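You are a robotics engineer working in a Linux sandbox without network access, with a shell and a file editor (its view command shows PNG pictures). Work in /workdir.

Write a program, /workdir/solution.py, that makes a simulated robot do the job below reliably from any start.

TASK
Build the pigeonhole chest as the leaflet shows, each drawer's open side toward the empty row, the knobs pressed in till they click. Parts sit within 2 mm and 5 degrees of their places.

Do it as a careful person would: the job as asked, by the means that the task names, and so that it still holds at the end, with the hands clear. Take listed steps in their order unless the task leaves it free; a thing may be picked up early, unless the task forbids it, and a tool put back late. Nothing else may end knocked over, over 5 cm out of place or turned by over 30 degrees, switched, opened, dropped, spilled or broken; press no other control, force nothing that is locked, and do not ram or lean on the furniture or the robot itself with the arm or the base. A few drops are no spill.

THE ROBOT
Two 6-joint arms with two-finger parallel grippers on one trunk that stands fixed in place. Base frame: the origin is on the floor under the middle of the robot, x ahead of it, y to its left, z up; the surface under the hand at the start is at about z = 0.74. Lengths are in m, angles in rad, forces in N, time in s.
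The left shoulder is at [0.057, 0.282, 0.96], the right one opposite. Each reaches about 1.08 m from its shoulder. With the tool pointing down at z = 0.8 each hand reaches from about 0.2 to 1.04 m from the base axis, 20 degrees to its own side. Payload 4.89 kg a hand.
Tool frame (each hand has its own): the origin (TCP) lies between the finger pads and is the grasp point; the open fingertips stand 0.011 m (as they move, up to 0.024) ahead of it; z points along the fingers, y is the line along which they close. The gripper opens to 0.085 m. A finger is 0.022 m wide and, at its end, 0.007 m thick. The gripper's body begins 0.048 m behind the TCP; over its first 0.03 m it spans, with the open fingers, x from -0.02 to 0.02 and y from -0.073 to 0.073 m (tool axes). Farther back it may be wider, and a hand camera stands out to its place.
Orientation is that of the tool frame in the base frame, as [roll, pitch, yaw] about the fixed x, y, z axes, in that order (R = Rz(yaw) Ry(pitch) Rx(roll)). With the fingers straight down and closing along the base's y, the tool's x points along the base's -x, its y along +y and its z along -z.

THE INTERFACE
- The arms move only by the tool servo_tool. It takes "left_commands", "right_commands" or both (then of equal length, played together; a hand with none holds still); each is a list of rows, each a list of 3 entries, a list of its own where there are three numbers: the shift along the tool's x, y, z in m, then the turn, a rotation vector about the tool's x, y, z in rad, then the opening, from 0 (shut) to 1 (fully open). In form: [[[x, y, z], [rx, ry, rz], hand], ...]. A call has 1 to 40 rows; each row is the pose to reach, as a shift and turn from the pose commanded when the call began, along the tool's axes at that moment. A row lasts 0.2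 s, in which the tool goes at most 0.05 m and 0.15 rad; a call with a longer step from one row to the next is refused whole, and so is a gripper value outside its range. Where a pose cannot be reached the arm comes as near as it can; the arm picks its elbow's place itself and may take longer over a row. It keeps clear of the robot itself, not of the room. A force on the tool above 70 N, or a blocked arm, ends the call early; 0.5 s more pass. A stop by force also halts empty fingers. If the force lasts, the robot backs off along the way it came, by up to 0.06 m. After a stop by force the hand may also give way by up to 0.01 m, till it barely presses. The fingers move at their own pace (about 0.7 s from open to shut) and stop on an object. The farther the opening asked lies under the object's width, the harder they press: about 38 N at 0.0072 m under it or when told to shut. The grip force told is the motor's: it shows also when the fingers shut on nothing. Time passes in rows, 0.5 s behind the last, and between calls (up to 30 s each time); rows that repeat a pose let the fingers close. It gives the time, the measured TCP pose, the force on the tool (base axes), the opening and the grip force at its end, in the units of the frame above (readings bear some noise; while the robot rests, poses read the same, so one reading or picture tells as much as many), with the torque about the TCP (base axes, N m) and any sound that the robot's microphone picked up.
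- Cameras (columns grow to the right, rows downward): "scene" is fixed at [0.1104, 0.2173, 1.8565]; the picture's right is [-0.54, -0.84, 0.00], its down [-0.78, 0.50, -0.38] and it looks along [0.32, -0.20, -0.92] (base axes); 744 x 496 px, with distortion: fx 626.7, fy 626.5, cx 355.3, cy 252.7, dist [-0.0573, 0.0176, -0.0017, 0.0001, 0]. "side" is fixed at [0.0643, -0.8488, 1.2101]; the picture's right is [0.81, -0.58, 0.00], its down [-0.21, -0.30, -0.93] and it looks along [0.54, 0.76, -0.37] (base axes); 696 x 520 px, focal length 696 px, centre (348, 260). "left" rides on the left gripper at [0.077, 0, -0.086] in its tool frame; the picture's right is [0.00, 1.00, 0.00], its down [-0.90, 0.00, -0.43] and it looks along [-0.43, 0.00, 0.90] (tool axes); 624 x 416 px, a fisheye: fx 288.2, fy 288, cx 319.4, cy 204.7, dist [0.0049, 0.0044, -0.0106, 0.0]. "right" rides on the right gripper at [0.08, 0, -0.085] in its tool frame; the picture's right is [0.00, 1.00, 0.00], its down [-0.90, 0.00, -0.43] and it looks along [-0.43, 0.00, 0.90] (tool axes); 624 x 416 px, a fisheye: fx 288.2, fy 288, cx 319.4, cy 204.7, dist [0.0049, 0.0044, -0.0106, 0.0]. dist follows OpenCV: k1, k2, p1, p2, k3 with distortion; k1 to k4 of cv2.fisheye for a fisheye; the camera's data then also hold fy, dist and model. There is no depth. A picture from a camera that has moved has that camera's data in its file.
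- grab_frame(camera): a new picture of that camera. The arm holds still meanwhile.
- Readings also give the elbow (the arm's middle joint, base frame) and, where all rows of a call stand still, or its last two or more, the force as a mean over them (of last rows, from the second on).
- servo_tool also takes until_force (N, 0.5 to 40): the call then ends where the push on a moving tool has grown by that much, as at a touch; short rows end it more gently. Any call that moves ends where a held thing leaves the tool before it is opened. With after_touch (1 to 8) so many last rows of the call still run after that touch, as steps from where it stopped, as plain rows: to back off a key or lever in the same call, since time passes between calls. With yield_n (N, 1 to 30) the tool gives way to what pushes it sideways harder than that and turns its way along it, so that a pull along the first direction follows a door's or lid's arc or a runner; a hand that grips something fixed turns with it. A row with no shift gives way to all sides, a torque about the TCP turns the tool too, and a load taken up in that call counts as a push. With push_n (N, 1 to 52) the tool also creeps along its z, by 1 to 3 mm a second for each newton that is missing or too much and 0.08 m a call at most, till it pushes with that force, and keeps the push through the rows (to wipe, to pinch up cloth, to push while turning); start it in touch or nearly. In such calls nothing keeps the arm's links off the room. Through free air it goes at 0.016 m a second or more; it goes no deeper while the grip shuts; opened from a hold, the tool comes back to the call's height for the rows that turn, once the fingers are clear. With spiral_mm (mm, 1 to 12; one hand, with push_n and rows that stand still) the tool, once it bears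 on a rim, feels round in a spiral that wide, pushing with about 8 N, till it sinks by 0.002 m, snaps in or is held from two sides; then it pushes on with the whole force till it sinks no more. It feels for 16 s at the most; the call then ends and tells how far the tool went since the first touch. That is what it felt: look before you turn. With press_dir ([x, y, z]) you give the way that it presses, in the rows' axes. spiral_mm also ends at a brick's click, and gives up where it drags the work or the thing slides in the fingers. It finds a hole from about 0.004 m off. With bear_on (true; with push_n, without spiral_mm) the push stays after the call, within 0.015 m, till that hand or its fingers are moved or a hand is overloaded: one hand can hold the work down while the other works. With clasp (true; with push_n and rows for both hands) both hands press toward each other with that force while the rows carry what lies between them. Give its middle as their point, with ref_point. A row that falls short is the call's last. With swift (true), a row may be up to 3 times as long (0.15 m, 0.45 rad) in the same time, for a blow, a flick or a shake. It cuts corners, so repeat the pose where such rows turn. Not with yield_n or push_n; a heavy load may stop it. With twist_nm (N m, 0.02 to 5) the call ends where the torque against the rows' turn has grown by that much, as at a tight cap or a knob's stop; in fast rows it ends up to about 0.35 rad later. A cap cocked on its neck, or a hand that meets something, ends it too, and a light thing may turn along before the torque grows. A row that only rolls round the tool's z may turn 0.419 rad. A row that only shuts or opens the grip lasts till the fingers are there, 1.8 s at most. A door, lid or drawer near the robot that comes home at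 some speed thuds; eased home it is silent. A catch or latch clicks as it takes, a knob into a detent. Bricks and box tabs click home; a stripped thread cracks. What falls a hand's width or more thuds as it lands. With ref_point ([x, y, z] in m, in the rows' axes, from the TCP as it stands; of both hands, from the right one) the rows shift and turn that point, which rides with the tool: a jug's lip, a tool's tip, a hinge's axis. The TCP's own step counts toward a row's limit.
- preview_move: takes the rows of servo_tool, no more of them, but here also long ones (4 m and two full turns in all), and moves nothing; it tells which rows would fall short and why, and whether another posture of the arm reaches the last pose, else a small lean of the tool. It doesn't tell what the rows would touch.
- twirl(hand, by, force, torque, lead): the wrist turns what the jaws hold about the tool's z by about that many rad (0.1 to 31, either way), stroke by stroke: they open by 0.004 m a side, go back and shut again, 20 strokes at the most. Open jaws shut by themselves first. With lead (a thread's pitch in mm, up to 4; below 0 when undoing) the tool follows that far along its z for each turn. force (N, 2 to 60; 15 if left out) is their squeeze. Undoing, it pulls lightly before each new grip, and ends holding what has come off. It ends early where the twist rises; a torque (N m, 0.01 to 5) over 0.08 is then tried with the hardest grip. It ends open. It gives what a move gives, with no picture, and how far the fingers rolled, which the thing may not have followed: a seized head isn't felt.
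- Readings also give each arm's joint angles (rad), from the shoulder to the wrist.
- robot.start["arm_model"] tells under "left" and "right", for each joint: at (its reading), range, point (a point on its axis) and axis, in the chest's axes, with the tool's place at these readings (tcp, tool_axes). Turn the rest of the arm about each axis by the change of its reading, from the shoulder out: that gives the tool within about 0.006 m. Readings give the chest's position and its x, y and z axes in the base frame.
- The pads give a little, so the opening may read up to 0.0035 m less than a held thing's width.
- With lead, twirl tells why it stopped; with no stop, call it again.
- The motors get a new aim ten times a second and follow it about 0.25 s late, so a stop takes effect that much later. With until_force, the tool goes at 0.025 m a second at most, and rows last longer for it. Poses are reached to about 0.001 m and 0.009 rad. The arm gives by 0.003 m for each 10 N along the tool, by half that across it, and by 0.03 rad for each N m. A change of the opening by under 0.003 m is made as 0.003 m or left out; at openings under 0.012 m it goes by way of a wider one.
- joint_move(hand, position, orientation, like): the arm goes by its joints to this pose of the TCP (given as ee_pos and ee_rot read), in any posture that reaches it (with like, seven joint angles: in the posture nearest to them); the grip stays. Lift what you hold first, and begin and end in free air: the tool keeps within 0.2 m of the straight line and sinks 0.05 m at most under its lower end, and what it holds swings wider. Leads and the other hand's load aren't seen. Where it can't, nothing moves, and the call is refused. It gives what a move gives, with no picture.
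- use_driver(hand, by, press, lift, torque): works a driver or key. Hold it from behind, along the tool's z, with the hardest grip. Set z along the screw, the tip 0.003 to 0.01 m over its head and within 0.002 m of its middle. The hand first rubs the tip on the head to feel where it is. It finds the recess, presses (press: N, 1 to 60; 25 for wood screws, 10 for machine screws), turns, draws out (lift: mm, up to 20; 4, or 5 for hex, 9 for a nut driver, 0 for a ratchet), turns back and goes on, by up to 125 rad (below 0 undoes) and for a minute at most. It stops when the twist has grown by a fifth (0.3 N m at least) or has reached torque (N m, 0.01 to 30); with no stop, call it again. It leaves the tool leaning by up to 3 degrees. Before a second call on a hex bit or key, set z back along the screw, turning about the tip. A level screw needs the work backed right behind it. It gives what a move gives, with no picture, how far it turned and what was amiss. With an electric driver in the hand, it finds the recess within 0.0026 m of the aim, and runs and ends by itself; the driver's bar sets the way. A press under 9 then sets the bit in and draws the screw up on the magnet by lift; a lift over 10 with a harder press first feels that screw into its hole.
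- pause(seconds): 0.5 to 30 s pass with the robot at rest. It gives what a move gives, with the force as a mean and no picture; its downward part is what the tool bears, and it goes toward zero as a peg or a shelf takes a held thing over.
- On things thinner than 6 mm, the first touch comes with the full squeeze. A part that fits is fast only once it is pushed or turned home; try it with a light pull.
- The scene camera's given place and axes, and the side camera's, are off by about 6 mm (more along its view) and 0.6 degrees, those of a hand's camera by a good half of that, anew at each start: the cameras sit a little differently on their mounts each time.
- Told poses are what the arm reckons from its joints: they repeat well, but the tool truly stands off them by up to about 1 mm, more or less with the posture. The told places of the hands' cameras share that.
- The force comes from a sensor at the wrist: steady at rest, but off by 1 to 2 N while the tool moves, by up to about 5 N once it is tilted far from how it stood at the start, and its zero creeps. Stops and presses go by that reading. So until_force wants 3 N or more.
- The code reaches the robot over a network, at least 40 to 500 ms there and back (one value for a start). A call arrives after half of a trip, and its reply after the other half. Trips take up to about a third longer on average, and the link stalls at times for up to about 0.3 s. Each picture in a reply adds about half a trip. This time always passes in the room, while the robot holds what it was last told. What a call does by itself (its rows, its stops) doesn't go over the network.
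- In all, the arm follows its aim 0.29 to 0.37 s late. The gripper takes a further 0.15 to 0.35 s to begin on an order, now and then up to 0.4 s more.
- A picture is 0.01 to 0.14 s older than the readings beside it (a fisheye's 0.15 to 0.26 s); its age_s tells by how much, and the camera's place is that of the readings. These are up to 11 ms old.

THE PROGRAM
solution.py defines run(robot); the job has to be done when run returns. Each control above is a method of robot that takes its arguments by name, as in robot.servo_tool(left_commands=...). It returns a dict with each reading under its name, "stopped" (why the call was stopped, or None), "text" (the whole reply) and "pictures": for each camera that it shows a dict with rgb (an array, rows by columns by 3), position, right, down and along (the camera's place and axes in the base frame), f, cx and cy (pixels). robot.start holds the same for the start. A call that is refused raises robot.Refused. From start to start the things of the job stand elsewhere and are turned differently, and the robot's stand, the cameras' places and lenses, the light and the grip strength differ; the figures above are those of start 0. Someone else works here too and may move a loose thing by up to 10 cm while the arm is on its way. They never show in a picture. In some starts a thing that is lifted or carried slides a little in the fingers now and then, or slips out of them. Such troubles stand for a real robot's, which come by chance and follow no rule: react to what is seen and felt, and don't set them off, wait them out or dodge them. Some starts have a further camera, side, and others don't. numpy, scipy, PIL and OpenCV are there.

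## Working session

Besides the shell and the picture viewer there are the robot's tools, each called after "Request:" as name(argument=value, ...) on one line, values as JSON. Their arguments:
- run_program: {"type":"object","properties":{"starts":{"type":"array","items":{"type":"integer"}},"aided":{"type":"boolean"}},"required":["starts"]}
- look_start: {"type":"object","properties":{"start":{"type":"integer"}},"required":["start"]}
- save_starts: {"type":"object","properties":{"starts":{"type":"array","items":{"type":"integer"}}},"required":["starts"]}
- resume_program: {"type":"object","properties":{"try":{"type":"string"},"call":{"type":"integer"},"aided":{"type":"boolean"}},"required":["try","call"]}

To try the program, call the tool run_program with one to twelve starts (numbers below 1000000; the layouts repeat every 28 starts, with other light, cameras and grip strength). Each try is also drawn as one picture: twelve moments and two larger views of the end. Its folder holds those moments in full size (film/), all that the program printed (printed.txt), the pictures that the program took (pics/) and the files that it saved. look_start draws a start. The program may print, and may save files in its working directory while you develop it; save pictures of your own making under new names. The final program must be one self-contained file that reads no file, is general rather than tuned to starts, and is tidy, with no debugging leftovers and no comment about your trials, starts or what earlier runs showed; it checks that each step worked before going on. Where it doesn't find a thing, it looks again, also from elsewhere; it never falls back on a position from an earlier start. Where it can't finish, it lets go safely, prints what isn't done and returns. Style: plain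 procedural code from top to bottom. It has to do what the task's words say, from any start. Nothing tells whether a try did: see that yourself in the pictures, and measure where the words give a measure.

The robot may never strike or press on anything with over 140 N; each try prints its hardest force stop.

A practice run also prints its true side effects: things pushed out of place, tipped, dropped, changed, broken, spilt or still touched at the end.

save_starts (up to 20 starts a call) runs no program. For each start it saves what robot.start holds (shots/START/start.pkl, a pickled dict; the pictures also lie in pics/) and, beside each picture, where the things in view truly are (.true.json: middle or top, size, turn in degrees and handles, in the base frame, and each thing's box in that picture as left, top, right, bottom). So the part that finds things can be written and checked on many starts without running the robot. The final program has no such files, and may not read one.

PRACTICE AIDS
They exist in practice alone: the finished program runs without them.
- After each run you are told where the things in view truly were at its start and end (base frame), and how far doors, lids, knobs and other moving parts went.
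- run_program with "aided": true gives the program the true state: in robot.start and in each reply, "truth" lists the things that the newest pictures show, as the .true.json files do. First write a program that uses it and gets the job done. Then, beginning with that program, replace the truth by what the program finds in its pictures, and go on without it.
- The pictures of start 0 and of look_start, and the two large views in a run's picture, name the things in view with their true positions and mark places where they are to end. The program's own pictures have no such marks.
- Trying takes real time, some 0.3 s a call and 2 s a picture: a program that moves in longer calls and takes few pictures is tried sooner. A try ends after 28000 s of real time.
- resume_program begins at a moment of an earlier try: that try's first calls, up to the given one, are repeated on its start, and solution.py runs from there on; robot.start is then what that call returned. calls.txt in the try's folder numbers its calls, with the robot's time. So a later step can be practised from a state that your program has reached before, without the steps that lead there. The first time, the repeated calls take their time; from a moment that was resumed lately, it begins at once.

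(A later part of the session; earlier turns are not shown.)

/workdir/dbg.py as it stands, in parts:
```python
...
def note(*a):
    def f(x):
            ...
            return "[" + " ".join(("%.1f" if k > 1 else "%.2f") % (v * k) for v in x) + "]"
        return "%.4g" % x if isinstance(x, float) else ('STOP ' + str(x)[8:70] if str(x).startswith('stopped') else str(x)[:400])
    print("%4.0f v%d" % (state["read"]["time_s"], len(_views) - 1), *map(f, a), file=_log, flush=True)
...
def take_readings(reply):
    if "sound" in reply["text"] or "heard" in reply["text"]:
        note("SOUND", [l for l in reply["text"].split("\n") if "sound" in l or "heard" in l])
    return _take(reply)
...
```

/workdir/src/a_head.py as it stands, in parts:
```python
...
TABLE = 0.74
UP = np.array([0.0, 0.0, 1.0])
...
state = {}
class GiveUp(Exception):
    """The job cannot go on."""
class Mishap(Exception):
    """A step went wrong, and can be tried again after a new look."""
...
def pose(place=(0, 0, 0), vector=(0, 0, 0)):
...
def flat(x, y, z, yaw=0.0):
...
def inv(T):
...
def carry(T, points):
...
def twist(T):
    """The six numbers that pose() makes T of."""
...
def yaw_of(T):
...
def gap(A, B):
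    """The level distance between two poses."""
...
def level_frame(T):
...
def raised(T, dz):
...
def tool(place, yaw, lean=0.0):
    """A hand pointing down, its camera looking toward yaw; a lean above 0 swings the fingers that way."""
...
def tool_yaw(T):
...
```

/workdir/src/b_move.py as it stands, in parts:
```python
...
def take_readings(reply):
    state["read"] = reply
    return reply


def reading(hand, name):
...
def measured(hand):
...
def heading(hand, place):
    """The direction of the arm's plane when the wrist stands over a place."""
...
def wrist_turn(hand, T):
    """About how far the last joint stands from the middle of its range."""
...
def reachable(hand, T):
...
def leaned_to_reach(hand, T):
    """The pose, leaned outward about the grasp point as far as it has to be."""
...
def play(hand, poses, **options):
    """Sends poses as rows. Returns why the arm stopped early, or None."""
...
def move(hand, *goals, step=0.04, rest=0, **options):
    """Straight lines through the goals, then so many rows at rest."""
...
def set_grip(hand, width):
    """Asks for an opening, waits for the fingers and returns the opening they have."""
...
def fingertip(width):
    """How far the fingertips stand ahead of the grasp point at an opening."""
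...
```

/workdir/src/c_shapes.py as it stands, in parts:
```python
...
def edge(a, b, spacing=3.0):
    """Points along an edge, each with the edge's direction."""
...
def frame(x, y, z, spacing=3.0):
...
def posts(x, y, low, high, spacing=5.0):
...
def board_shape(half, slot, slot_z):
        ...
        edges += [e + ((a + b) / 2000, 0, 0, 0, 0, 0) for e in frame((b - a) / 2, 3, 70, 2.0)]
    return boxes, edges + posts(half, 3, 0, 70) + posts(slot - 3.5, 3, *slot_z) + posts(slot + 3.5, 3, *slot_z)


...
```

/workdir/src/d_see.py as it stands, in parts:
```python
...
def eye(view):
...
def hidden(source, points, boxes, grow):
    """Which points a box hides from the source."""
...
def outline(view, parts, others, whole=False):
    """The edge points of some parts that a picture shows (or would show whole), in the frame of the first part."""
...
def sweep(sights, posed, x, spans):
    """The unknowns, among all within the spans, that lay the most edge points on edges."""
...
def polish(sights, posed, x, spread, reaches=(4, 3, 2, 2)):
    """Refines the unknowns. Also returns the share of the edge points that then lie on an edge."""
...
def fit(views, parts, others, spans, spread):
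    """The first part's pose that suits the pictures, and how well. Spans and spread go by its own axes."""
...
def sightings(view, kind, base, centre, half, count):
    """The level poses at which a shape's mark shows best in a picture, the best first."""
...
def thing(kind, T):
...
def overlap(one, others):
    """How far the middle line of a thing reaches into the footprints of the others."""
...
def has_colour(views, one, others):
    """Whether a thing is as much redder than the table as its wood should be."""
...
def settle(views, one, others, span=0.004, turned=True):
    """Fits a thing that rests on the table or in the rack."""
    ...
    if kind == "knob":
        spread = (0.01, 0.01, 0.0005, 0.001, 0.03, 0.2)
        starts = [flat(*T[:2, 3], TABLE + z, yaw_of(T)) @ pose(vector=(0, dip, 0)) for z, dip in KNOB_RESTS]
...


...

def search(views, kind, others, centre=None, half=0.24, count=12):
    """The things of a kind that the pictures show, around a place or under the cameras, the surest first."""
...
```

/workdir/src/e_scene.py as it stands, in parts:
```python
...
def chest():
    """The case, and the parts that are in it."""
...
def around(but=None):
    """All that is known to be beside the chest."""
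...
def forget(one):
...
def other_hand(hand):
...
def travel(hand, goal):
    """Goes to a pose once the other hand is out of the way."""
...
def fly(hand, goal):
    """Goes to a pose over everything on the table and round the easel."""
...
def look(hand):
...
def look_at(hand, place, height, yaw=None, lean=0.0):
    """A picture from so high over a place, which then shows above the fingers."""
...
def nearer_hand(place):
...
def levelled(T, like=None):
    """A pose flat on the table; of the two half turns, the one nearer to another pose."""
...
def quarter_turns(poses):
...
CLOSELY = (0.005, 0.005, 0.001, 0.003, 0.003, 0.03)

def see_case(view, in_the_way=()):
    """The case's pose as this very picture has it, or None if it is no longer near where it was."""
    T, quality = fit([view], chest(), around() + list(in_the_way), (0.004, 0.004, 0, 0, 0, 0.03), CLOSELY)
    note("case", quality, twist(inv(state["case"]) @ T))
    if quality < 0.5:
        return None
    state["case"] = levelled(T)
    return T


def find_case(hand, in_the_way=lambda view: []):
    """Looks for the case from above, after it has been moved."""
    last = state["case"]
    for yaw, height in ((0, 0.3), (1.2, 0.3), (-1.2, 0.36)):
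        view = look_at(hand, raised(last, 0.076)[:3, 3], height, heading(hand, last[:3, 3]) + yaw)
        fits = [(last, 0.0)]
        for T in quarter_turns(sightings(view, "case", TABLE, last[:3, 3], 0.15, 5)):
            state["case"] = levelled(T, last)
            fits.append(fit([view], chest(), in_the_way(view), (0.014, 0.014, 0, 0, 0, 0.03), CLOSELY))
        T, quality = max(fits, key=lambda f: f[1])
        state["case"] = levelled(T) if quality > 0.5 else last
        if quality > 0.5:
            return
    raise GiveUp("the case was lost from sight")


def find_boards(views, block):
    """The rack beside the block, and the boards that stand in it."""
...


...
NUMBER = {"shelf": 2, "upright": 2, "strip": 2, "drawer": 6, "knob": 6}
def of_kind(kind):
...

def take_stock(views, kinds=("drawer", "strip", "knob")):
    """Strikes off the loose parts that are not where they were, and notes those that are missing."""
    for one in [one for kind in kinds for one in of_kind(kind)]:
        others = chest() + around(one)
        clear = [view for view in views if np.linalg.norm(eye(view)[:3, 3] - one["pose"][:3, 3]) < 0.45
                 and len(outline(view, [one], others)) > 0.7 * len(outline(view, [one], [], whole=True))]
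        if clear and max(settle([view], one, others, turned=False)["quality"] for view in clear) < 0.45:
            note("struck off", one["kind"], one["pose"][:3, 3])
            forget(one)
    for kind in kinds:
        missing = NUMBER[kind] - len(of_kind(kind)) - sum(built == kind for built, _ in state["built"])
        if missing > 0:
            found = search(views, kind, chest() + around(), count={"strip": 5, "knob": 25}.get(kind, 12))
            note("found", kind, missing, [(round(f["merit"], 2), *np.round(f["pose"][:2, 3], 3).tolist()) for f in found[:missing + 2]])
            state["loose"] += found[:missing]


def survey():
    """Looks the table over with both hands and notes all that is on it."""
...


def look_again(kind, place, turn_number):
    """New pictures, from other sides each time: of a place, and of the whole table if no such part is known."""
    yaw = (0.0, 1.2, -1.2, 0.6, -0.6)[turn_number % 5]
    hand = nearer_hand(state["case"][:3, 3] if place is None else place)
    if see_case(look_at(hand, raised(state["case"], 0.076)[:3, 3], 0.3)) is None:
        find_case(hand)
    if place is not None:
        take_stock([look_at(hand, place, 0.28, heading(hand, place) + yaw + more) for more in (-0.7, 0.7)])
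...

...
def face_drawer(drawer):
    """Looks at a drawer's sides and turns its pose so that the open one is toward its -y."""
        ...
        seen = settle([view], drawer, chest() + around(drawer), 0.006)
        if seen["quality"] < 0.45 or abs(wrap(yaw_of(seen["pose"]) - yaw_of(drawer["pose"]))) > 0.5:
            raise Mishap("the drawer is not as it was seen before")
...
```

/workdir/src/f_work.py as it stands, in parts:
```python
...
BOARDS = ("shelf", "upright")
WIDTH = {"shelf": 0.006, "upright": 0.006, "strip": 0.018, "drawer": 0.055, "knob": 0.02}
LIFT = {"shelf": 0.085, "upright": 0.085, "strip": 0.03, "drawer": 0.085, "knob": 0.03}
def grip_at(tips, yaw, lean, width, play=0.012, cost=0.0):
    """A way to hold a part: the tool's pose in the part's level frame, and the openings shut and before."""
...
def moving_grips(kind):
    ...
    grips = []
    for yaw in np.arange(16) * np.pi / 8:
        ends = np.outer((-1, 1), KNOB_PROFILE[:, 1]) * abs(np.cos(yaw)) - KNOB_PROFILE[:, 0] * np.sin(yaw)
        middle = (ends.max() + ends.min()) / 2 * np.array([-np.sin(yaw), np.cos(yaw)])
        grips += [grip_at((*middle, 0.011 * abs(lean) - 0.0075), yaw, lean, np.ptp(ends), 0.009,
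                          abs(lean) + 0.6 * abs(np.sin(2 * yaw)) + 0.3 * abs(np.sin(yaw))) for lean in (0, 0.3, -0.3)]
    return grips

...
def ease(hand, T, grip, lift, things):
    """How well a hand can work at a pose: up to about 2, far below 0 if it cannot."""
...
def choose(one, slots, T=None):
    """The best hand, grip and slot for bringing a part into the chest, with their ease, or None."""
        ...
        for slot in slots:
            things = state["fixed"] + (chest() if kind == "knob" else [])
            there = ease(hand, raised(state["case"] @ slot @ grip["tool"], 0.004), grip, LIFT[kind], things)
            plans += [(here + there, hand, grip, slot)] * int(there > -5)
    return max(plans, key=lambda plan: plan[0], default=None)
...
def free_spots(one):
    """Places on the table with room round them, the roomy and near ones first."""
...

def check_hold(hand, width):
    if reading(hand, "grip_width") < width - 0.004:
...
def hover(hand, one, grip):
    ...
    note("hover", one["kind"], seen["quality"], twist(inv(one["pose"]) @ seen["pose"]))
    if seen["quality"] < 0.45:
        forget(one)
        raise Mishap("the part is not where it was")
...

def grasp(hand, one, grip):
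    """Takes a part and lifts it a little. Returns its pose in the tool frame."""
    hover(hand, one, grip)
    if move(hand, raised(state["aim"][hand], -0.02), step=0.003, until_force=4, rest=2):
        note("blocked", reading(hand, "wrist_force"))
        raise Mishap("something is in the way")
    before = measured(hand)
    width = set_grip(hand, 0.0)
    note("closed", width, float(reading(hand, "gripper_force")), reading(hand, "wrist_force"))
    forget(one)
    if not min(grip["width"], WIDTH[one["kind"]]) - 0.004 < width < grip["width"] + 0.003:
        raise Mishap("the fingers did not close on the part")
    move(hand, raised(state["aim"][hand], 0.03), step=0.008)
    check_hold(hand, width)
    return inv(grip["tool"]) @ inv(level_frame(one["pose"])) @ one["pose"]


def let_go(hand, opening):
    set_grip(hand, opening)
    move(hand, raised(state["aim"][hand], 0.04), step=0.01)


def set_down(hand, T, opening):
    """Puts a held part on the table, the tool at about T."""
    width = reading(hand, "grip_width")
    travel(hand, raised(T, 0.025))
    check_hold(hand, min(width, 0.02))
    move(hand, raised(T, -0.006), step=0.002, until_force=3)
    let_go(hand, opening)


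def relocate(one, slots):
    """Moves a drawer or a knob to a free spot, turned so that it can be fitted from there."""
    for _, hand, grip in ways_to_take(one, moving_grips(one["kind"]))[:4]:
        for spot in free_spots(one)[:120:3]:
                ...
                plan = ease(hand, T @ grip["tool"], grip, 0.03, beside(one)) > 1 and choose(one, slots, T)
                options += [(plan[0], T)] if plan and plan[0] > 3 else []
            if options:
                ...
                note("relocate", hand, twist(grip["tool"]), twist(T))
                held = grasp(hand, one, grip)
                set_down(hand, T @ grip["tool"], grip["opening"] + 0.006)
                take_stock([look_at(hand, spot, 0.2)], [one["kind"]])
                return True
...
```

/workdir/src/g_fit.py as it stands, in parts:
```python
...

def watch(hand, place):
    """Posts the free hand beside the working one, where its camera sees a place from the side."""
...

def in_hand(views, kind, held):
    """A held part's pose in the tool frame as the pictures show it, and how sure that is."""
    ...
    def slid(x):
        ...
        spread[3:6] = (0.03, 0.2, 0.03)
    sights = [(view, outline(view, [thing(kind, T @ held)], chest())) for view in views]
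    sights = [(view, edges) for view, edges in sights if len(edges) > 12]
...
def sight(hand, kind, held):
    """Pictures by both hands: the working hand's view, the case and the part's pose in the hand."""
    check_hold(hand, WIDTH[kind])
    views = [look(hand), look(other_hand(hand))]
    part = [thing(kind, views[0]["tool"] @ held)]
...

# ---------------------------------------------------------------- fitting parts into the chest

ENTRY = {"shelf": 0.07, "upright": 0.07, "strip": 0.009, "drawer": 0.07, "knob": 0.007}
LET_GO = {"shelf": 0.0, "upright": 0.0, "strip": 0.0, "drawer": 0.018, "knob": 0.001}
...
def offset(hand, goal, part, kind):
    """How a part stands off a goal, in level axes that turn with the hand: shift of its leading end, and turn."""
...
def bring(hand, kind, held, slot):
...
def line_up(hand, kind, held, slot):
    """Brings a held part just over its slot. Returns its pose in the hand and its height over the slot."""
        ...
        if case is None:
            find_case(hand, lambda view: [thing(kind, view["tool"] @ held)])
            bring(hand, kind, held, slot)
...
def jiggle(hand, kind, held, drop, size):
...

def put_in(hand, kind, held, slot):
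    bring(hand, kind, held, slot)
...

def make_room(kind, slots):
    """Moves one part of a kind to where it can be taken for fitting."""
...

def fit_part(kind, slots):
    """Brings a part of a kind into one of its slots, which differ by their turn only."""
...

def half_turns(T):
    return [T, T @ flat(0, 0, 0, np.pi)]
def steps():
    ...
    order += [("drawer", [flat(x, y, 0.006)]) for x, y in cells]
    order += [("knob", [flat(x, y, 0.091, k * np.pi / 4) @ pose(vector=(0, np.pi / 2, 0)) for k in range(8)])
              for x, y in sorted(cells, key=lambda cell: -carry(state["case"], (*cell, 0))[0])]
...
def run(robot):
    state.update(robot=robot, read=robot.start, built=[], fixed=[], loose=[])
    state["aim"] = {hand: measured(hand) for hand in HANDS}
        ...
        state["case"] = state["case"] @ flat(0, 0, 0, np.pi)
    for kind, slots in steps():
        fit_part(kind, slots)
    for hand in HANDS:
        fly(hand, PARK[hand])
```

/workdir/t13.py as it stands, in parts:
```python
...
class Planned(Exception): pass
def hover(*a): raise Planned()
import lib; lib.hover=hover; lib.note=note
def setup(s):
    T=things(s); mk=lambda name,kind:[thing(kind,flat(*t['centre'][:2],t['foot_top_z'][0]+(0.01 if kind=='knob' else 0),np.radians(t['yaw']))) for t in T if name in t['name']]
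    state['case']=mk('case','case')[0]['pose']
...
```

View /workdir/v/a.png

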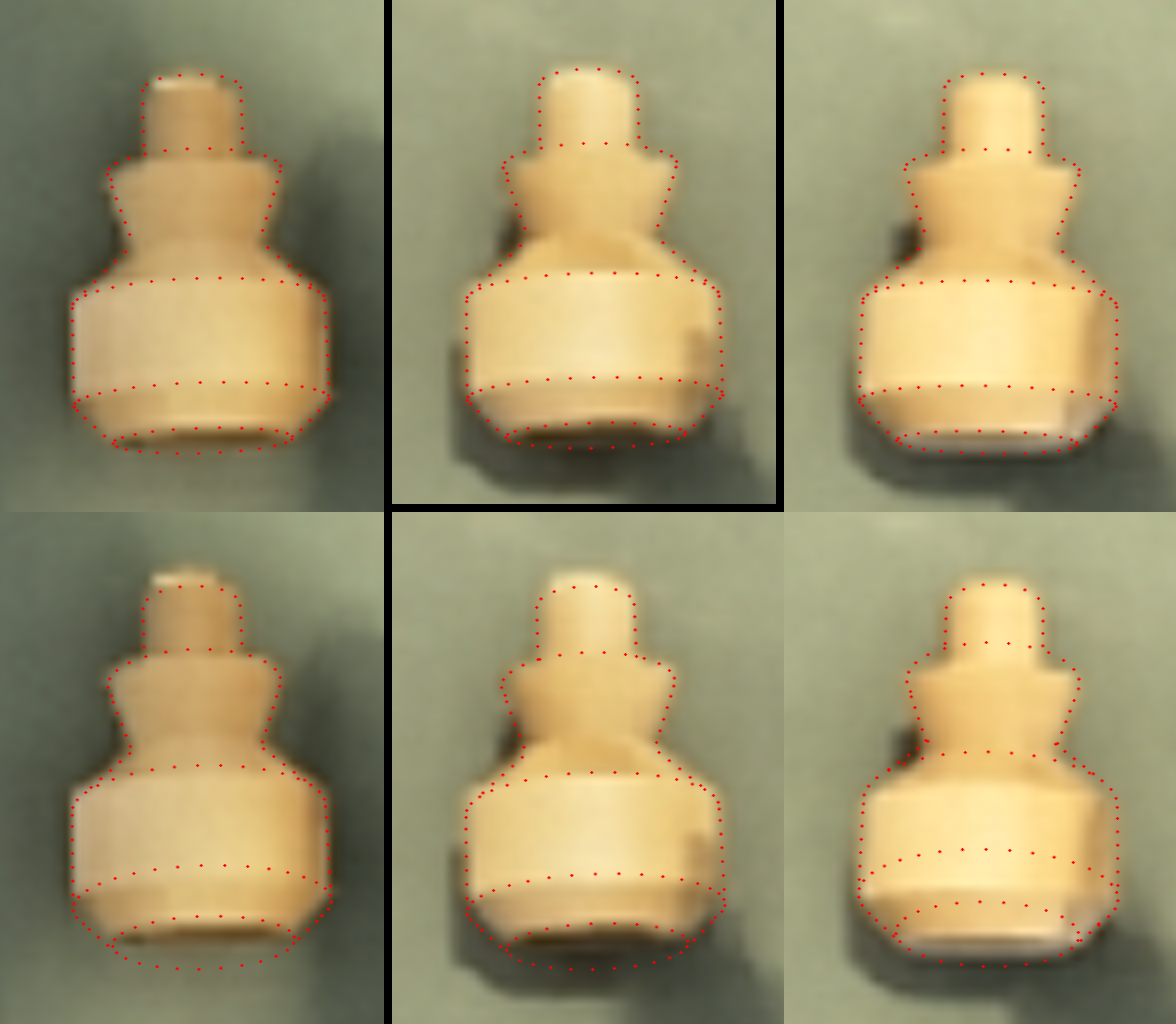

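```bash
cd /workdir && python - <<'E'
def sub(p,*pairs):
    s=open(p).read()
    for a,b in zip(pairs[::2],pairs[1::2]):
        assert a in s,(p,a)
        s=s.replace(a,b)
    open(p,'w').write(s)
def cut(p,a,b,new):
    s=open(p).read(); i=s.index(a); j=s.index(b,i) if b else len(s)
    open(p,'w').write(s[:i]+new+s[j:])
sub('src/c_shapes.py','''    return boxes, edges + posts(half, 3, 0, 70)''','''    for a, b in [(-half, half)] if slot_z[0] else spans:
        edges += [edge((a, y, 0), (b, y, 0), 3.0) for y in (-3, 3)]
    return boxes, edges + posts(half, 3, 0, 70)''')
sub('src/d_see.py','spread = (0.01, 0.01, 0.0005, 0.001, 0.03, 0.2)','spread = (0.01, 0.01, 0.0005, 0.001, 0.008, 0.2)')
cut('src/d_see.py','def search(',None,'''def judge(view, one, others):
    """A thing fitted to one picture, with its merit: how well it fits, less if much of it is hidden."""
    seen = settle([view], one, others)
    least, most = {"drawer": (0.11, 1), "strip": (0.13, 1), "knob": (0.03, 0.2)}.get(one["kind"], (-1, 1))
    showing = len(outline(view, [seen], others)) / len(outline(view, [seen], [], whole=True))
    return dict(seen, showing=showing,
                merit=seen["quality"] * min(showing / 0.7, 1) * (least < has_colour([view], seen, others) < most))


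def distinct(found):
    """The surest of the finds that overlap, the surest first."""
    kept = []
    for one in sorted(found, key=lambda f: -f["merit"]):
        if one["merit"] > 0.3 and overlap(one, kept) < -0.002:
            kept.append(one)
    return kept


def search(views, kind, others, centre=None, half=0.24, count=12):
    """The things of a kind that the pictures show, around a place or under the cameras."""
    base = TABLE + {"shelf": 0.006, "upright": 0.006, "knob": 0.01}.get(kind, 0.0)
    return distinct([judge(view, thing(kind, T), others) for view in views
                     for T in sightings(view, kind, base, eye(view)[:3, 3] if centre is None else centre, half, count)
                     if overlap(thing(kind, T), others) < 0.008])
''')
cut('src/e_scene.py','def take_stock(','def survey','''def take_stock(views, kinds=("drawer", "strip", "knob")):
    """Brings the list of loose parts up to date with new pictures."""
    for kind in kinds:
        others = chest() + [one for one in around() if one["kind"] != kind]
        found = search(views, kind, others, count={"strip": 5, "knob": 25}.get(kind, 12))
        for one in of_kind(kind):
            again = [judge(view, one, chest() + around(one)) for view in views if gap(eye(view), one["pose"]) < 0.24]
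            found += [seen for seen in again if seen["showing"] > 0.7] or [one]
            forget(one)
        wanted = NUMBER[kind] - sum(built == kind for built, _ in state["built"])
        note("stock", kind, wanted, *["%.2f(%.0f,%.0f)" % (f["merit"], *1000 * f["pose"][:2, 3]) for f in distinct(found)[:wanted + 2]])
        state["loose"] += distinct(found)[:wanted]


''')
cut('src/e_scene.py','def see_case(','def find_boards','''def see_case(view, in_the_way=()):
    """The case's pose as this very picture has it, or None if it is no longer near where it was."""
    T, quality = fit([view], chest(), around() + list(in_the_way), (0.004, 0.004, 0, 0, 0, 0.03), CLOSELY)
    note("case", quality, twist(inv(state["case"]) @ T))
    return T if quality > 0.42 else None


def find_case(hand):
    """Looks at the case from above and finds it anew if it has been moved. Returns the picture and the case in it."""
    last = state["case"]
    for yaw, height in ((0, 0.24), (1.2, 0.3), (-1.2, 0.36)):
        view = look_at(hand, raised(last, 0.076)[:3, 3], height, heading(hand, last[:3, 3]) + yaw)
        fits = [fit([view], chest(), around(), (0.004, 0.004, 0, 0, 0, 0.03), CLOSELY)]
        for T in quarter_turns(sightings(view, "case", TABLE, last[:3, 3], 0.15, 5)) if fits[0][1] < 0.65 else ():
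            state["case"] = levelled(T, last)
            fits.append(fit([view], chest(), [], (0.006, 0.006, 0, 0, 0, 0.03), CLOSELY))
        T, quality = max(fits, key=lambda f: f[1])
        note("find case", quality, twist(inv(last) @ T))
        state["case"] = levelled(T) if quality > 0.5 else last
        if quality > 0.5:
            return view, T
    raise GiveUp("the case was lost from sight")


''')
sub('src/e_scene.py','''    hand = nearer_hand(state["case"][:3, 3] if place is None else place)
    if see_case(look_at(hand, raised(state["case"], 0.076)[:3, 3], 0.3)) is None:
        find_case(hand)
''','''    hand = nearer_hand(state["case"][:3, 3] if place is None else place)
    find_case(hand)
''','if seen["quality"] < 0.45 or abs','if seen["quality"] < 0.4 or abs')
sub('src/b_move.py','''    state["read"] = reply
''','''    state["read"] = reply
    state["heard"] += reply["text"].partition("heard:")[2].partition("\\n")[0]
''')
sub('src/f_work.py','''    for yaw in np.arange(16) * np.pi / 8:
        ends''','''    for yaw in np.arange(24) * np.pi / 12:
        ends''','''        grips += [grip_at((*middle, 0.011 * abs(lean) - 0.0075), yaw, lean, np.ptp(ends), 0.009,
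                          abs(lean) + 0.6 * abs(np.sin(2 * yaw)) + 0.3 * abs(np.sin(yaw))) for lean in (0, 0.3, -0.3)]
''','''        cost = 0.6 * abs(np.sin(2 * yaw)) + 0.3 * abs(np.sin(yaw))
        for lean, aside in ((0, 0), (0, 0.004), (0, -0.004), (0.3, 0), (-0.3, 0), (0.3, -0.004), (-0.3, 0.004)):
            tips = middle + aside * np.array([np.cos(yaw), np.sin(yaw)])
            grips.append(grip_at((*tips, 0.011 * abs(lean) - 0.007), yaw, lean, np.ptp(ends), 0.009,
                                 cost + abs(lean) + 60 * abs(aside)))
''','''            things = state["fixed"] + (chest() if kind == "knob" else [])
            there = ease(hand, raised(state["case"] @ slot @ grip["tool"], 0.004), grip, LIFT[kind], things)
''','''            T = raised(state["case"] @ slot @ grip["tool"], 0.005)
            there = ease(hand, T, grip, LIFT[kind], state["fixed"] + (chest() if kind == "knob" else []))
            if kind == "knob":
                there += np.cos(tool_yaw(T) + (0.9 if hand == "left" else -0.9)) - 1
''','plan[0] > 3 else','plan[0] > 2.8 else','''seen["quality"] < 0.45:
        forget(one)''','''seen["quality"] < 0.35:
        forget(one)''')
cut('src/f_work.py','def check_hold(','def hover','''def check_hold(hand):
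    if reading(hand, "grip_width") < state["load"]["width"] - min(0.008, state["load"]["width"] / 2):
        state["load"] = None
        raise Mishap("the part slipped out of the fingers")


''')
cut('src/f_work.py','def grasp(','def relocate','''def grasp(hand, one, grip):
    """Takes a part and lifts it a little. Returns its pose in the tool frame."""
    hover(hand, one, grip)
    if move(hand, raised(state["aim"][hand], -0.02), step=0.003, until_force=4, rest=2):
        note("blocked", reading(hand, "wrist_force"))
        raise Mishap("something is in the way")
    width = set_grip(hand, 0.0)
    note("closed", width, float(reading(hand, "gripper_force")), reading(hand, "wrist_force"))
    if not min(grip["width"], WIDTH[one["kind"]]) - 0.003 < width < grip["width"] + 0.003:
        let_go(hand, width + 0.008)
        raise Mishap("the fingers did not close on the part")
    forget(one)
    state["load"] = {"hand": hand, "part": one, "grip": grip, "width": width}
    move(hand, raised(state["aim"][hand], 0.03), step=0.008)
    check_hold(hand)
    return inv(grip["tool"]) @ inv(level_frame(one["pose"])) @ one["pose"]


def let_go(hand, opening):
    set_grip(hand, opening)
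    state["load"] = None
    move(hand, raised(state["aim"][hand], 0.04), step=0.01)


def set_down(T):
    """Puts the held part on the table, its level frame at T."""
    hand, grip = state["load"]["hand"], state["load"]["grip"]
    travel(hand, raised(T @ grip["tool"], 0.03))
    check_hold(hand)
    move(hand, raised(T @ grip["tool"], -0.012), step=0.002, until_force=3)
    let_go(hand, grip["opening"] + 0.004)


''')
sub('src/f_work.py','''                held = grasp(hand, one, grip)
                set_down(hand, T @ grip["tool"], grip["opening"] + 0.006)
''','''                grasp(hand, one, grip)
                set_down(T)
''')
cut('src/g_fit.py','def watch(','def in_hand','''def watch(hand, place, kind):
    """Posts the free hand beside the working one, where its camera sees a place from the side."""
    watcher = other_hand(hand)
    side = 1 if watcher == "left" else -1
    bearing, away, height = (-side * 1.25, 0.2, 0.12) if kind == "knob" else (-side * 0.9, 0.26, 0.19)
    ahead = np.array([np.cos(bearing), np.sin(bearing), 0])
    lean = np.arctan2(away, height) - 0.5
    T = pose(vector=lean * np.cross(ahead, UP)) @ tool((0, 0, 0), bearing - side * 1.05)
    T[:3, 3] = place - away * ahead + height * UP - T[:3, :3] @ state["mount"][watcher][:3, 3]
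    state["grip"][watcher] = 0.0
    fly(watcher, T)


''')
cut('src/g_fit.py','    sights = [(view, outline(view, [thing(kind, T @ held)], chest()))','# ---------------------------------------------------------------- fitting parts','''
    def sights(x):
        pairs = [(view, outline(view, [thing(kind, T @ slid(x))], chest())) for view in views]
        return [(view, edges) for view, edges in pairs if len(edges) > 12]

    best, unmoved = (held, 0.0), np.zeros(7)
    for shift, swing in ((0.002, 0.03), (0.012, 0.16), (0.025, 0.4)) if sights(unmoved) else ():
        x = sweep(sights(unmoved), posed, unmoved, np.array([shift, 0, shift, 0, swing * (3 if kind == "knob" else 1), 0, 0]))
        x, quality = polish(sights(x) or sights(unmoved), posed, x, spread)
        note("  in hand", quality, x, [len(e) for _, e in sights(x)])
        if quality > best[1] + 0.03:
            best = (slid(x), quality)
        if quality > 0.55:
            break
    return best


def sight(hand, kind, held):
    """Pictures by both hands: the working hand's view, the case in it (or None) and the part's pose in the hand."""
    check_hold(hand)
    views = [look(hand), look(other_hand(hand))]
    case, from_side = (see_case(view, [thing(kind, views[0]["tool"] @ held)]) for view in views)
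    if case is None and from_side is None:
        return views[0], None, held
    if case is None or from_side is None:
        case = from_side = from_side if case is None else case
    views[1]["told"] = case @ inv(from_side) @ views[1]["told"]
    state["case"] = levelled(case)
    return views[0], case, in_hand(views, kind, held)[0]


''')
sub('src/g_fit.py','''    check_hold(hand, WIDTH[kind])
    watch(hand, carry(state["case"], raised(slot, ENTRY[kind])[:3, 3]))''','''    check_hold(hand)
    watch(hand, carry(state["case"], raised(slot, ENTRY[kind])[:3, 3]), kind)''','find_case(hand, lambda view: [thing(kind, view["tool"] @ held)])','find_case(other_hand(hand))')
cut('src/g_fit.py','def put_in(','def make_room','''def lower(hand, by, force, step):
    """Goes down till it meets resistance. Returns how far it got."""
    start = state["aim"][hand]
    move(hand, raised(start, -by), step=step, until_force=force, rest=2)
    return start[2, 3] - measured(hand)[2, 3]


def put_in(hand, kind, held, slot):
    """Feeds a held part into its slot and lets go of it there."""
    bring(hand, kind, held, slot)
    for attempt in range(6):
        held, height = line_up(hand, kind, held, slot)
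        home = state["aim"][hand][2, 3] - height
        move(hand, raised(state["aim"][hand], ENTRY[kind] + 0.0005 - height))
        jiggle(hand, kind, held, 0.0025 if kind == "knob" else 0.0035, 0.0012 + 0.0003 * attempt)
        note("jiggled", reading(hand, "wrist_force"), reading(hand, "torque"))
        lower(hand, 0.005, 4, 0.001)
        view, case, now = sight(hand, kind, held)
        off = offset(hand, (state["case"] if case is None else case) @ slot, view["tool"] @ now, kind)
        note("OFF", kind, off, twist(inv(held) @ now), 1000 * (measured(hand)[2, 3] - home))
        held, height = now, off[2]
        if kind == "knob":
            entered = height < 0.004 and np.linalg.norm(off[:2]) < 0.003
        else:
            entered = height < ENTRY[kind] - 0.005 and np.abs(off[3:5]).max() < 0.04
        for push in range(5 if entered and case is not None else 0):
            height -= lower(hand, height - LET_GO[kind] + 0.004 * (kind in BOARDS + ("strip",)), 5, 0.002)
            note("down", kind, 1000 * height, reading(hand, "wrist_force"))
            if height < LET_GO[kind] + 0.004:
                return let_go(hand, WIDTH[kind] + 0.008)
            jiggle(hand, kind, held, 0.001, 0.0012 + 0.0004 * push)
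            height -= 0.001
        move(hand, raised(state["aim"][hand], ENTRY[kind] + 0.012 - height), step=0.004, rest=2)
    raise Mishap("the part would not go in")


TOP = {"shelf": 0.07, "upright": 0.07, "strip": 0.01, "drawer": 0.07, "knob": 0.007}


def press_home(hand, kind, slot):
    """Presses on a part with shut fingers, and feels that it sits at its height. A knob has to click too."""
    top = raised(state["case"] @ slot, TOP[kind])
    yaws = [heading(hand, top[:3, 3])] if kind == "knob" else yaw_of(top) + np.array([-1, 1]) * np.pi / 2
    T = min((tool(top[:3, 3], yaw) for yaw in yaws), key=lambda T: abs(wrist_turn(hand, T)))
    T = leaned_to_reach(hand, T @ pose((0, 0, -fingertip(0))))
    state["grip"][hand] = 0.0
    move(hand, raised(T, 0.04), rest=2)
    for force in (25, 35, 48) if kind == "knob" else (0, 12, 20):
        lower(hand, state["aim"][hand][2, 3] - T[2, 3] + 0.008, 5, 0.002)
        if force:
            play(hand, [state["aim"][hand]] * 8, push_n=force)
            note("pushed", reading(hand, "wrist_force"), 1000 * (measured(hand)[2, 3] - T[2, 3]))
            move(hand, raised(T, 0.008), step=0.004)
            lower(hand, 0.016, 5, 0.002)
        height = measured(hand)[2, 3] - T[2, 3]
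        note("PRESSED", kind, force, 1000 * height, state["heard"])
        move(hand, raised(T, 0.012), step=0.006)
        if abs(height) < 0.0018 and (kind != "knob" or "snap" in state["heard"] or "click" in state["heard"]):
            return True
    return False


''')
cut('src/g_fit.py','def fit_part(','def half_turns','''def free_hands():
    """Sets down on the table what a hand still holds."""
    if state["load"]:
        one = state["load"]["part"]
        hand, T = state["load"]["hand"], level_frame(one["pose"])
        for spot in free_spots(one) if one["kind"] in BOARDS else ():
            T[:3, 3] = spot
            if reachable(hand, T @ state["load"]["grip"]["tool"]):
                break
        try:
            set_down(T)
        except Mishap:
            pass


def fit_part(kind, slots):
    """Brings a part of a kind into one of its slots, which differ by their turn only."""
    mishaps = 0
    for _ in range(16):
        place = None
        try:
            if not of_kind(kind):
                raise Mishap("no such part is in sight")
            either = slots + [slot @ flat(0, 0, 0, np.pi) for slot in slots if kind == "drawer"]
            plans = [(choose(one, slots if one.get("faced") else either), one) for one in of_kind(kind)]
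            plans = [(plan, one) for plan, one in plans if plan]
            if not plans:
                place = of_kind(kind)[mishaps % len(of_kind(kind))]["pose"][:3, 3]
                if not make_room(kind, slots):
                    raise Mishap("there is no room for the fingers")
                continue
            (score, hand, grip, slot), one = max(plans, key=lambda p: p[0][0] + 9 * p[1].get("faced", 0))
            place = one["pose"][:3, 3]
            if kind == "drawer" and not one.get("faced"):
                face_drawer(one)
                continue
            note("PLAN", kind, hand, score, twist(one["pose"]), twist(grip["tool"]))
            state["heard"] = ""
            put_in(hand, kind, grasp(hand, one, grip), slot)
            if not press_home(hand, kind, slot):
                raise GiveUp("a " + kind + " does not sit in its place")
            state["built"].append((kind, slot))
            return
        except Mishap as mishap:
            note("MISHAP", mishap)
            free_hands()
            look_again(kind, place, mishaps)
            mishaps += 1
    raise GiveUp("a " + kind + " could not be fitted")


def inspect():
    """Measures from above where the drawers sit, and so where their holes are."""
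    view, case = find_case(nearer_hand(state["case"][:3, 3]))
    for k, (kind, slot) in enumerate(state["built"]):
        if kind == "drawer":
            others = [thing(other, case @ T) for other, T in state["built"] if T is not slot]
            T, quality = fit([view], [thing(kind, case @ slot)], others + [thing("case", case)], np.zeros(6),
                             (0.001, 0.001, 1e-4, 0.001, 0.001, 0.01))
            note("inspect", quality, twist(inv(case @ slot) @ T))


''')
sub('src/g_fit.py','built=[], fixed=[], loose=[])','built=[], fixed=[], loose=[], load=None, heard="")','''    for kind, slots in steps():
        fit_part(kind, slots)
''','''    for k, (kind, slots) in enumerate(steps()):
        if k == 12:
            inspect()
        fit_part(kind, slots)
''','flat(x, y, 0.091, k * np.pi / 4) @ pose(vector=(0, np.pi / 2, 0)) for k in range(8)','flat(x, y, 0.091, k * np.pi / 8) @ pose(vector=(0, np.pi / 2, 0)) for k in range(16)')
sub('dbg.py',"('STOP ' + str(x)[8:70]","('STOP ' + str(x)[8:20] + str(x).partition('):')[2][:40]",'''    if "sound" in reply["text"] or "heard" in reply["text"]:''','''    if reply["stopped"] and "as much as was asked" not in reply["stopped"]:
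        note("HALT", " " + reply["stopped"][:200])
    if "short" in reply["text"]:
        note("SHORT", [l[:200] for l in reply["text"].split("\\n") if "short" in l])
    if "sound" in reply["text"] or "heard" in reply["text"]:''')
E
sed -i "s/thing(kind,flat(\*t\['centre'\]\[:2\],t\['foot_top_z'\]\[0\]+(0.01 if kind=='knob' else 0),np.radians(t\['yaw'\])))/thing(kind,flat(*t['centre'][:2],t['foot_top_z'][0]+(0.01 if kind=='knob' else 0),np.radians(t['yaw']))@pose((-0.0075*(kind=='knob'),0,0)))/" t13.py; sh mk.sh; python t13.py 1 18 21 23 | grep -v "^  "
```

```text
1 sL3.9 sL3.9 uL4.0 uL4.0 sR4.0 sL3.7 dR4.1 dR4.1 dR4.0 dR4.0 dR3.9 dR2.9 kL3.5 kL3.4 k-FAIL 5s
18 sR4.1 sR4.1 uR4.0 uL4.0 sL4.1 sR3.3 dR4.1 dR4.1 dR4.1 dR4.0 dR4.0 dR3.9 kR2.8 k-move(4s) k-move(2s) 9s
21 sL3.9 sL3.9 uL3.9 uL3.9 sL3.7 sR4.0 dL3.9 dR3.6 dR3.7 dR3.7 dR3.8 dR3.2 kL3.5 kL3.5 k-FAIL 4s
23 sR4.0 sL4.0 uL4.0 uL4.0 sL4.0 s-move(6s) dR4.1 dR4.1 dR4.1 dR4.0 dR4.0 dR3.8 kR3.6 k-move(3s) k-move(2s) 14s
```

Request:
run_program(starts=[57,60,69,77])

```text
start 57: the program ran to its end; ended at 1231 s after 488 calls; force stops 0; side effects: none; picture: runs/015_start57/film.png
truly, at the start (base frame, m): pigeonhole case middle [0.675, -0.05, 0.782], turned -90.0 degrees; slotted shelf middle [0.66, 0.22, 0.781], turned -90.0 degrees; slotted shelf middle [0.7, 0.22, 0.781], turned -90.0 degrees; slotted upright middle [0.74, 0.22, 0.781], turned -90.0 degrees; slotted upright middle [0.78, 0.22, 0.781], turned -90.0 degrees; small drawer middle [0.588, -0.239, 0.775], turned 32.0 degrees; small drawer middle [0.579, -0.374, 0.775], turned 86.0 degrees; small drawer middle [0.63, -0.484, 0.775], turned -141.0 degrees; small drawer middle [0.697, -0.389, 0.775], turned -11.0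 degrees; small drawer middle [0.745, -0.506, 0.775], turned -17.0 degrees; small drawer middle [0.745, -0.235, 0.775], turned -82.0 degrees; edge strip middle [0.458, 0.084, 0.745], turned 88.0 degrees; edge strip middle [0.502, -0.281, 0.745], turned -82.0 degrees; maple knob middle [0.617, 0.192, 0.75], turned 124.0 degrees; maple knob middle [0.522, -0.132, 0.75], turned 3.0 degrees; maple knob middle [0.54, 0.099, 0.75], turned 35.0 degrees
truly, at the end (base frame, m): pigeonhole case middle [0.675, -0.05, 0.782], turned -90.0 degrees; slotted shelf middle [0.703, -0.05, 0.781], turned -90.0 degrees; slotted shelf middle [0.647, -0.05, 0.781], turned -90.0 degrees; slotted upright middle [0.674, -0.081, 0.781], turned 0.0 degrees; slotted upright middle [0.675, -0.019, 0.781], turned 0.0 degrees; small drawer middle [0.707, -0.213, 0.764], turned -147.0 degrees; small drawer middle [0.731, 0.012, 0.781], turned -90.0 degrees; small drawer middle [0.731, -0.05, 0.781], turned -90.0 degrees; small drawer middle [0.675, 0.012, 0.781], turned -90.0 degrees; small drawer middle [0.674, -0.05, 0.781], turned -90.0 degrees; small drawer middle [0.73, -0.111, 0.781], turned -90.0 degrees; edge strip middle [0.765, -0.05, 0.821], turned 90.0 degrees; edge strip middle [0.585, -0.05, 0.821], turned -90.0 degrees; maple knob middle [0.617, 0.192, 0.75], turned 124.0 degrees; maple knob middle [0.522, -0.132, 0.75], turned 3.0 degrees; maple knob middle [0.54, 0.099, 0.75], turned 35.0 degrees
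CRASH

start 60: the program ran to its end; ended at 739 s after 259 calls; force stops 0; side effects: none; picture: runs/015_start60/film.png
truly, at the start (base frame, m): pigeonhole case middle [0.601, -0.026, 0.782], turned -173.0 degrees; slotted shelf middle [0.56, 0.22, 0.781], turned -90.0 degrees; slotted shelf middle [0.6, 0.22, 0.781], turned -90.0 degrees; slotted upright middle [0.64, 0.22, 0.781], turned -90.0 degrees; slotted upright middle [0.68, 0.22, 0.781], turned -90.0 degrees; small drawer middle [0.435, -0.227, 0.775], turned -134.0 degrees; small drawer middle [0.439, -0.401, 0.775], turned 155.0 degrees; small drawer middle [0.556, -0.308, 0.775], turned -93.0 degrees; small drawer middle [0.673, -0.192, 0.775], turned 124.0 degrees; small drawer middle [0.722, -0.344, 0.775], turned 40.0 degrees; small drawer middle [0.591, -0.408, 0.775], turned 137.0 degrees; edge strip middle [0.445, -0.024, 0.745], turned -97.0 degrees; edge strip middle [0.477, -0.5, 0.745], turned -2.0 degrees; maple knob middle [0.418, 0.305, 0.753], turned 101.0 degrees; maple knob middle [0.427, 0.389, 0.75], turned 138.0 degrees; maple knob middle [0.526, 0.129, 0.75], turned 77.0 degrees
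truly, at the end (base frame, m): pigeonhole case middle [0.601, -0.026, 0.782], turned -173.0 degrees; slotted shelf middle [0.605, -0.054, 0.781], turned -173.0 degrees; slotted shelf middle [0.598, 0.002, 0.781], turned -173.0 degrees; slotted upright middle [0.571, -0.03, 0.781], turned -82.0 degrees; slotted upright middle [0.632, -0.022, 0.781], turned -83.0 degrees; small drawer middle [0.435, -0.227, 0.775], turned -134.0 degrees; small drawer middle [0.439, -0.401, 0.775], turned 155.0 degrees; small drawer middle [0.556, -0.308, 0.775], turned -93.0 degrees; small drawer middle [0.673, -0.192, 0.775], turned 124.0 degrees; small drawer middle [0.722, -0.344, 0.775], turned 40.0 degrees; small drawer middle [0.591, -0.408, 0.775], turned 137.0 degrees; edge strip middle [0.445, -0.024, 0.745], turned -97.0 degrees; edge strip middle [0.612, -0.115, 0.821], turned 7.0 degrees; maple knob middle [0.418, 0.305, 0.753], turned 101.0 degrees; maple knob middle [0.427, 0.389, 0.75], turned 138.0 degrees; maple knob middle [0.526, 0.129, 0.75], turned 77.0 degrees
CRASH

start 69: the program ran to its end; ended at 959 s after 291 calls; force stops 0; side effects: none; picture: runs/015_start69/film.png
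truly, at the start (base frame, m): pigeonhole case middle [0.675, -0.05, 0.782], turned -90.0 degrees; slotted shelf middle [0.66, 0.22, 0.781], turned -90.0 degrees; slotted shelf middle [0.7, 0.22, 0.781], turned -90.0 degrees; slotted upright middle [0.74, 0.22, 0.781], turned -90.0 degrees; slotted upright middle [0.78, 0.22, 0.781], turned -90.0 degrees; small drawer middle [0.505, -0.08, 0.775], turned 71.0 degrees; small drawer middle [0.607, -0.294, 0.775], turned 38.0 degrees; small drawer middle [0.628, -0.393, 0.775], turned 45.0 degrees; small drawer middle [0.732, -0.221, 0.775], turned -169.0 degrees; small drawer middle [0.723, -0.445, 0.775], turned 153.0 degrees; small drawer middle [0.882, -0.36, 0.775], turned 11.0 degrees; edge strip middle [0.687, 0.093, 0.745], turned -1.0 degrees; edge strip middle [0.545, -0.295, 0.745], turned -90.0 degrees; maple knob middle [0.827, 0.217, 0.75], turned 146.0 degrees; maple knob middle [0.621, 0.212, 0.756], turned -24.0 degrees; maple knob middle [0.501, 0.157, 0.75], turned -113.0 degrees
truly, at the end (base frame, m): pigeonhole case middle [0.675, -0.05, 0.782], turned -90.0 degrees; slotted shelf middle [0.66, 0.22, 0.781], turned -90.0 degrees; slotted shelf middle [0.7, 0.22, 0.781], turned -90.0 degrees; slotted upright middle [0.74, 0.22, 0.781], turned -90.0 degrees; slotted upright middle [0.78, 0.22, 0.781], turned -90.0 degrees; small drawer middle [0.505, -0.08, 0.775], turned 71.0 degrees; small drawer middle [0.607, -0.294, 0.775], turned 38.0 degrees; small drawer middle [0.628, -0.393, 0.775], turned 45.0 degrees; small drawer middle [0.732, -0.221, 0.775], turned -169.0 degrees; small drawer middle [0.723, -0.445, 0.775], turned 153.0 degrees; small drawer middle [0.882, -0.36, 0.775], turned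 11.0 degrees; edge strip middle [0.687, 0.093, 0.745], turned -1.0 degrees; edge strip middle [0.545, -0.295, 0.745], turned -90.0 degrees; maple knob middle [0.827, 0.217, 0.75], turned 146.0 degrees; maple knob middle [0.621, 0.212, 0.756], turned -24.0 degrees; maple knob middle [0.501, 0.157, 0.75], turned -113.0 degrees
CRASH

start 77: the program ran to its end; ended at 1852 s after 630 calls; force stops 0; side effects: none; picture: runs/015_start77/film.png
truly, at the start (base frame, m): pigeonhole case middle [0.759, 0.035, 0.782], turned -82.0 degrees; slotted shelf middle [0.71, 0.27, 0.781], turned -90.0 degrees; slotted shelf middle [0.75, 0.27, 0.781], turned -90.0 degrees; slotted upright middle [0.79, 0.27, 0.781], turned -90.0 degrees; slotted upright middle [0.83, 0.27, 0.781], turned -90.0 degrees; small drawer middle [0.954, -0.439, 0.775], turned 63.0 degrees; small drawer middle [0.792, -0.505, 0.775], turned 110.0 degrees; small drawer middle [0.597, -0.203, 0.775], turned 128.0 degrees; small drawer middle [0.724, -0.257, 0.775], turned 154.0 degrees; small drawer middle [0.868, -0.268, 0.775], turned 23.0 degrees; small drawer middle [0.781, -0.158, 0.775], turned -74.0 degrees; edge strip middle [0.563, -0.035, 0.745], turned 81.0 degrees; edge strip middle [0.628, -0.363, 0.745], turned -108.0 degrees; maple knob middle [0.674, 0.194, 0.75], turned -167.0 degrees; maple knob middle [0.539, 0.116, 0.75], turned 47.0 degrees; maple knob middle [0.6, 0.42, 0.75], turned -45.0 degrees
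truly, at the end (base frame, m): pigeonhole case middle [0.759, 0.035, 0.782], turned -82.0 degrees; slotted shelf middle [0.787, 0.039, 0.781], turned -82.0 degrees; slotted shelf middle [0.731, 0.031, 0.781], turned -82.0 degrees; slotted upright middle [0.763, 0.004, 0.781], turned 8.0 degrees; slotted upright middle [0.755, 0.066, 0.781], turned 8.0 degrees; small drawer middle [0.767, -0.026, 0.781], turned -82.0 degrees; small drawer middle [0.823, -0.019, 0.781], turned -82.0 degrees; small drawer middle [0.806, 0.104, 0.781], turned -82.0 degrees; small drawer middle [0.751, 0.096, 0.781], turned -82.0 degrees; small drawer middle [0.759, 0.036, 0.781], turned -82.0 degrees; small drawer middle [0.814, 0.043, 0.781], turned -82.0 degrees; edge strip middle [0.849, 0.048, 0.821], turned 98.0 degrees; edge strip middle [0.67, 0.023, 0.821], turned -82.0 degrees; maple knob middle [0.674, 0.194, 0.75], turned -167.0 degrees; maple knob middle [0.814, 0.043, 0.823], turned 141.0 degrees; maple knob middle [0.806, 0.104, 0.823], turned 139.0 degrees
CRASH
```

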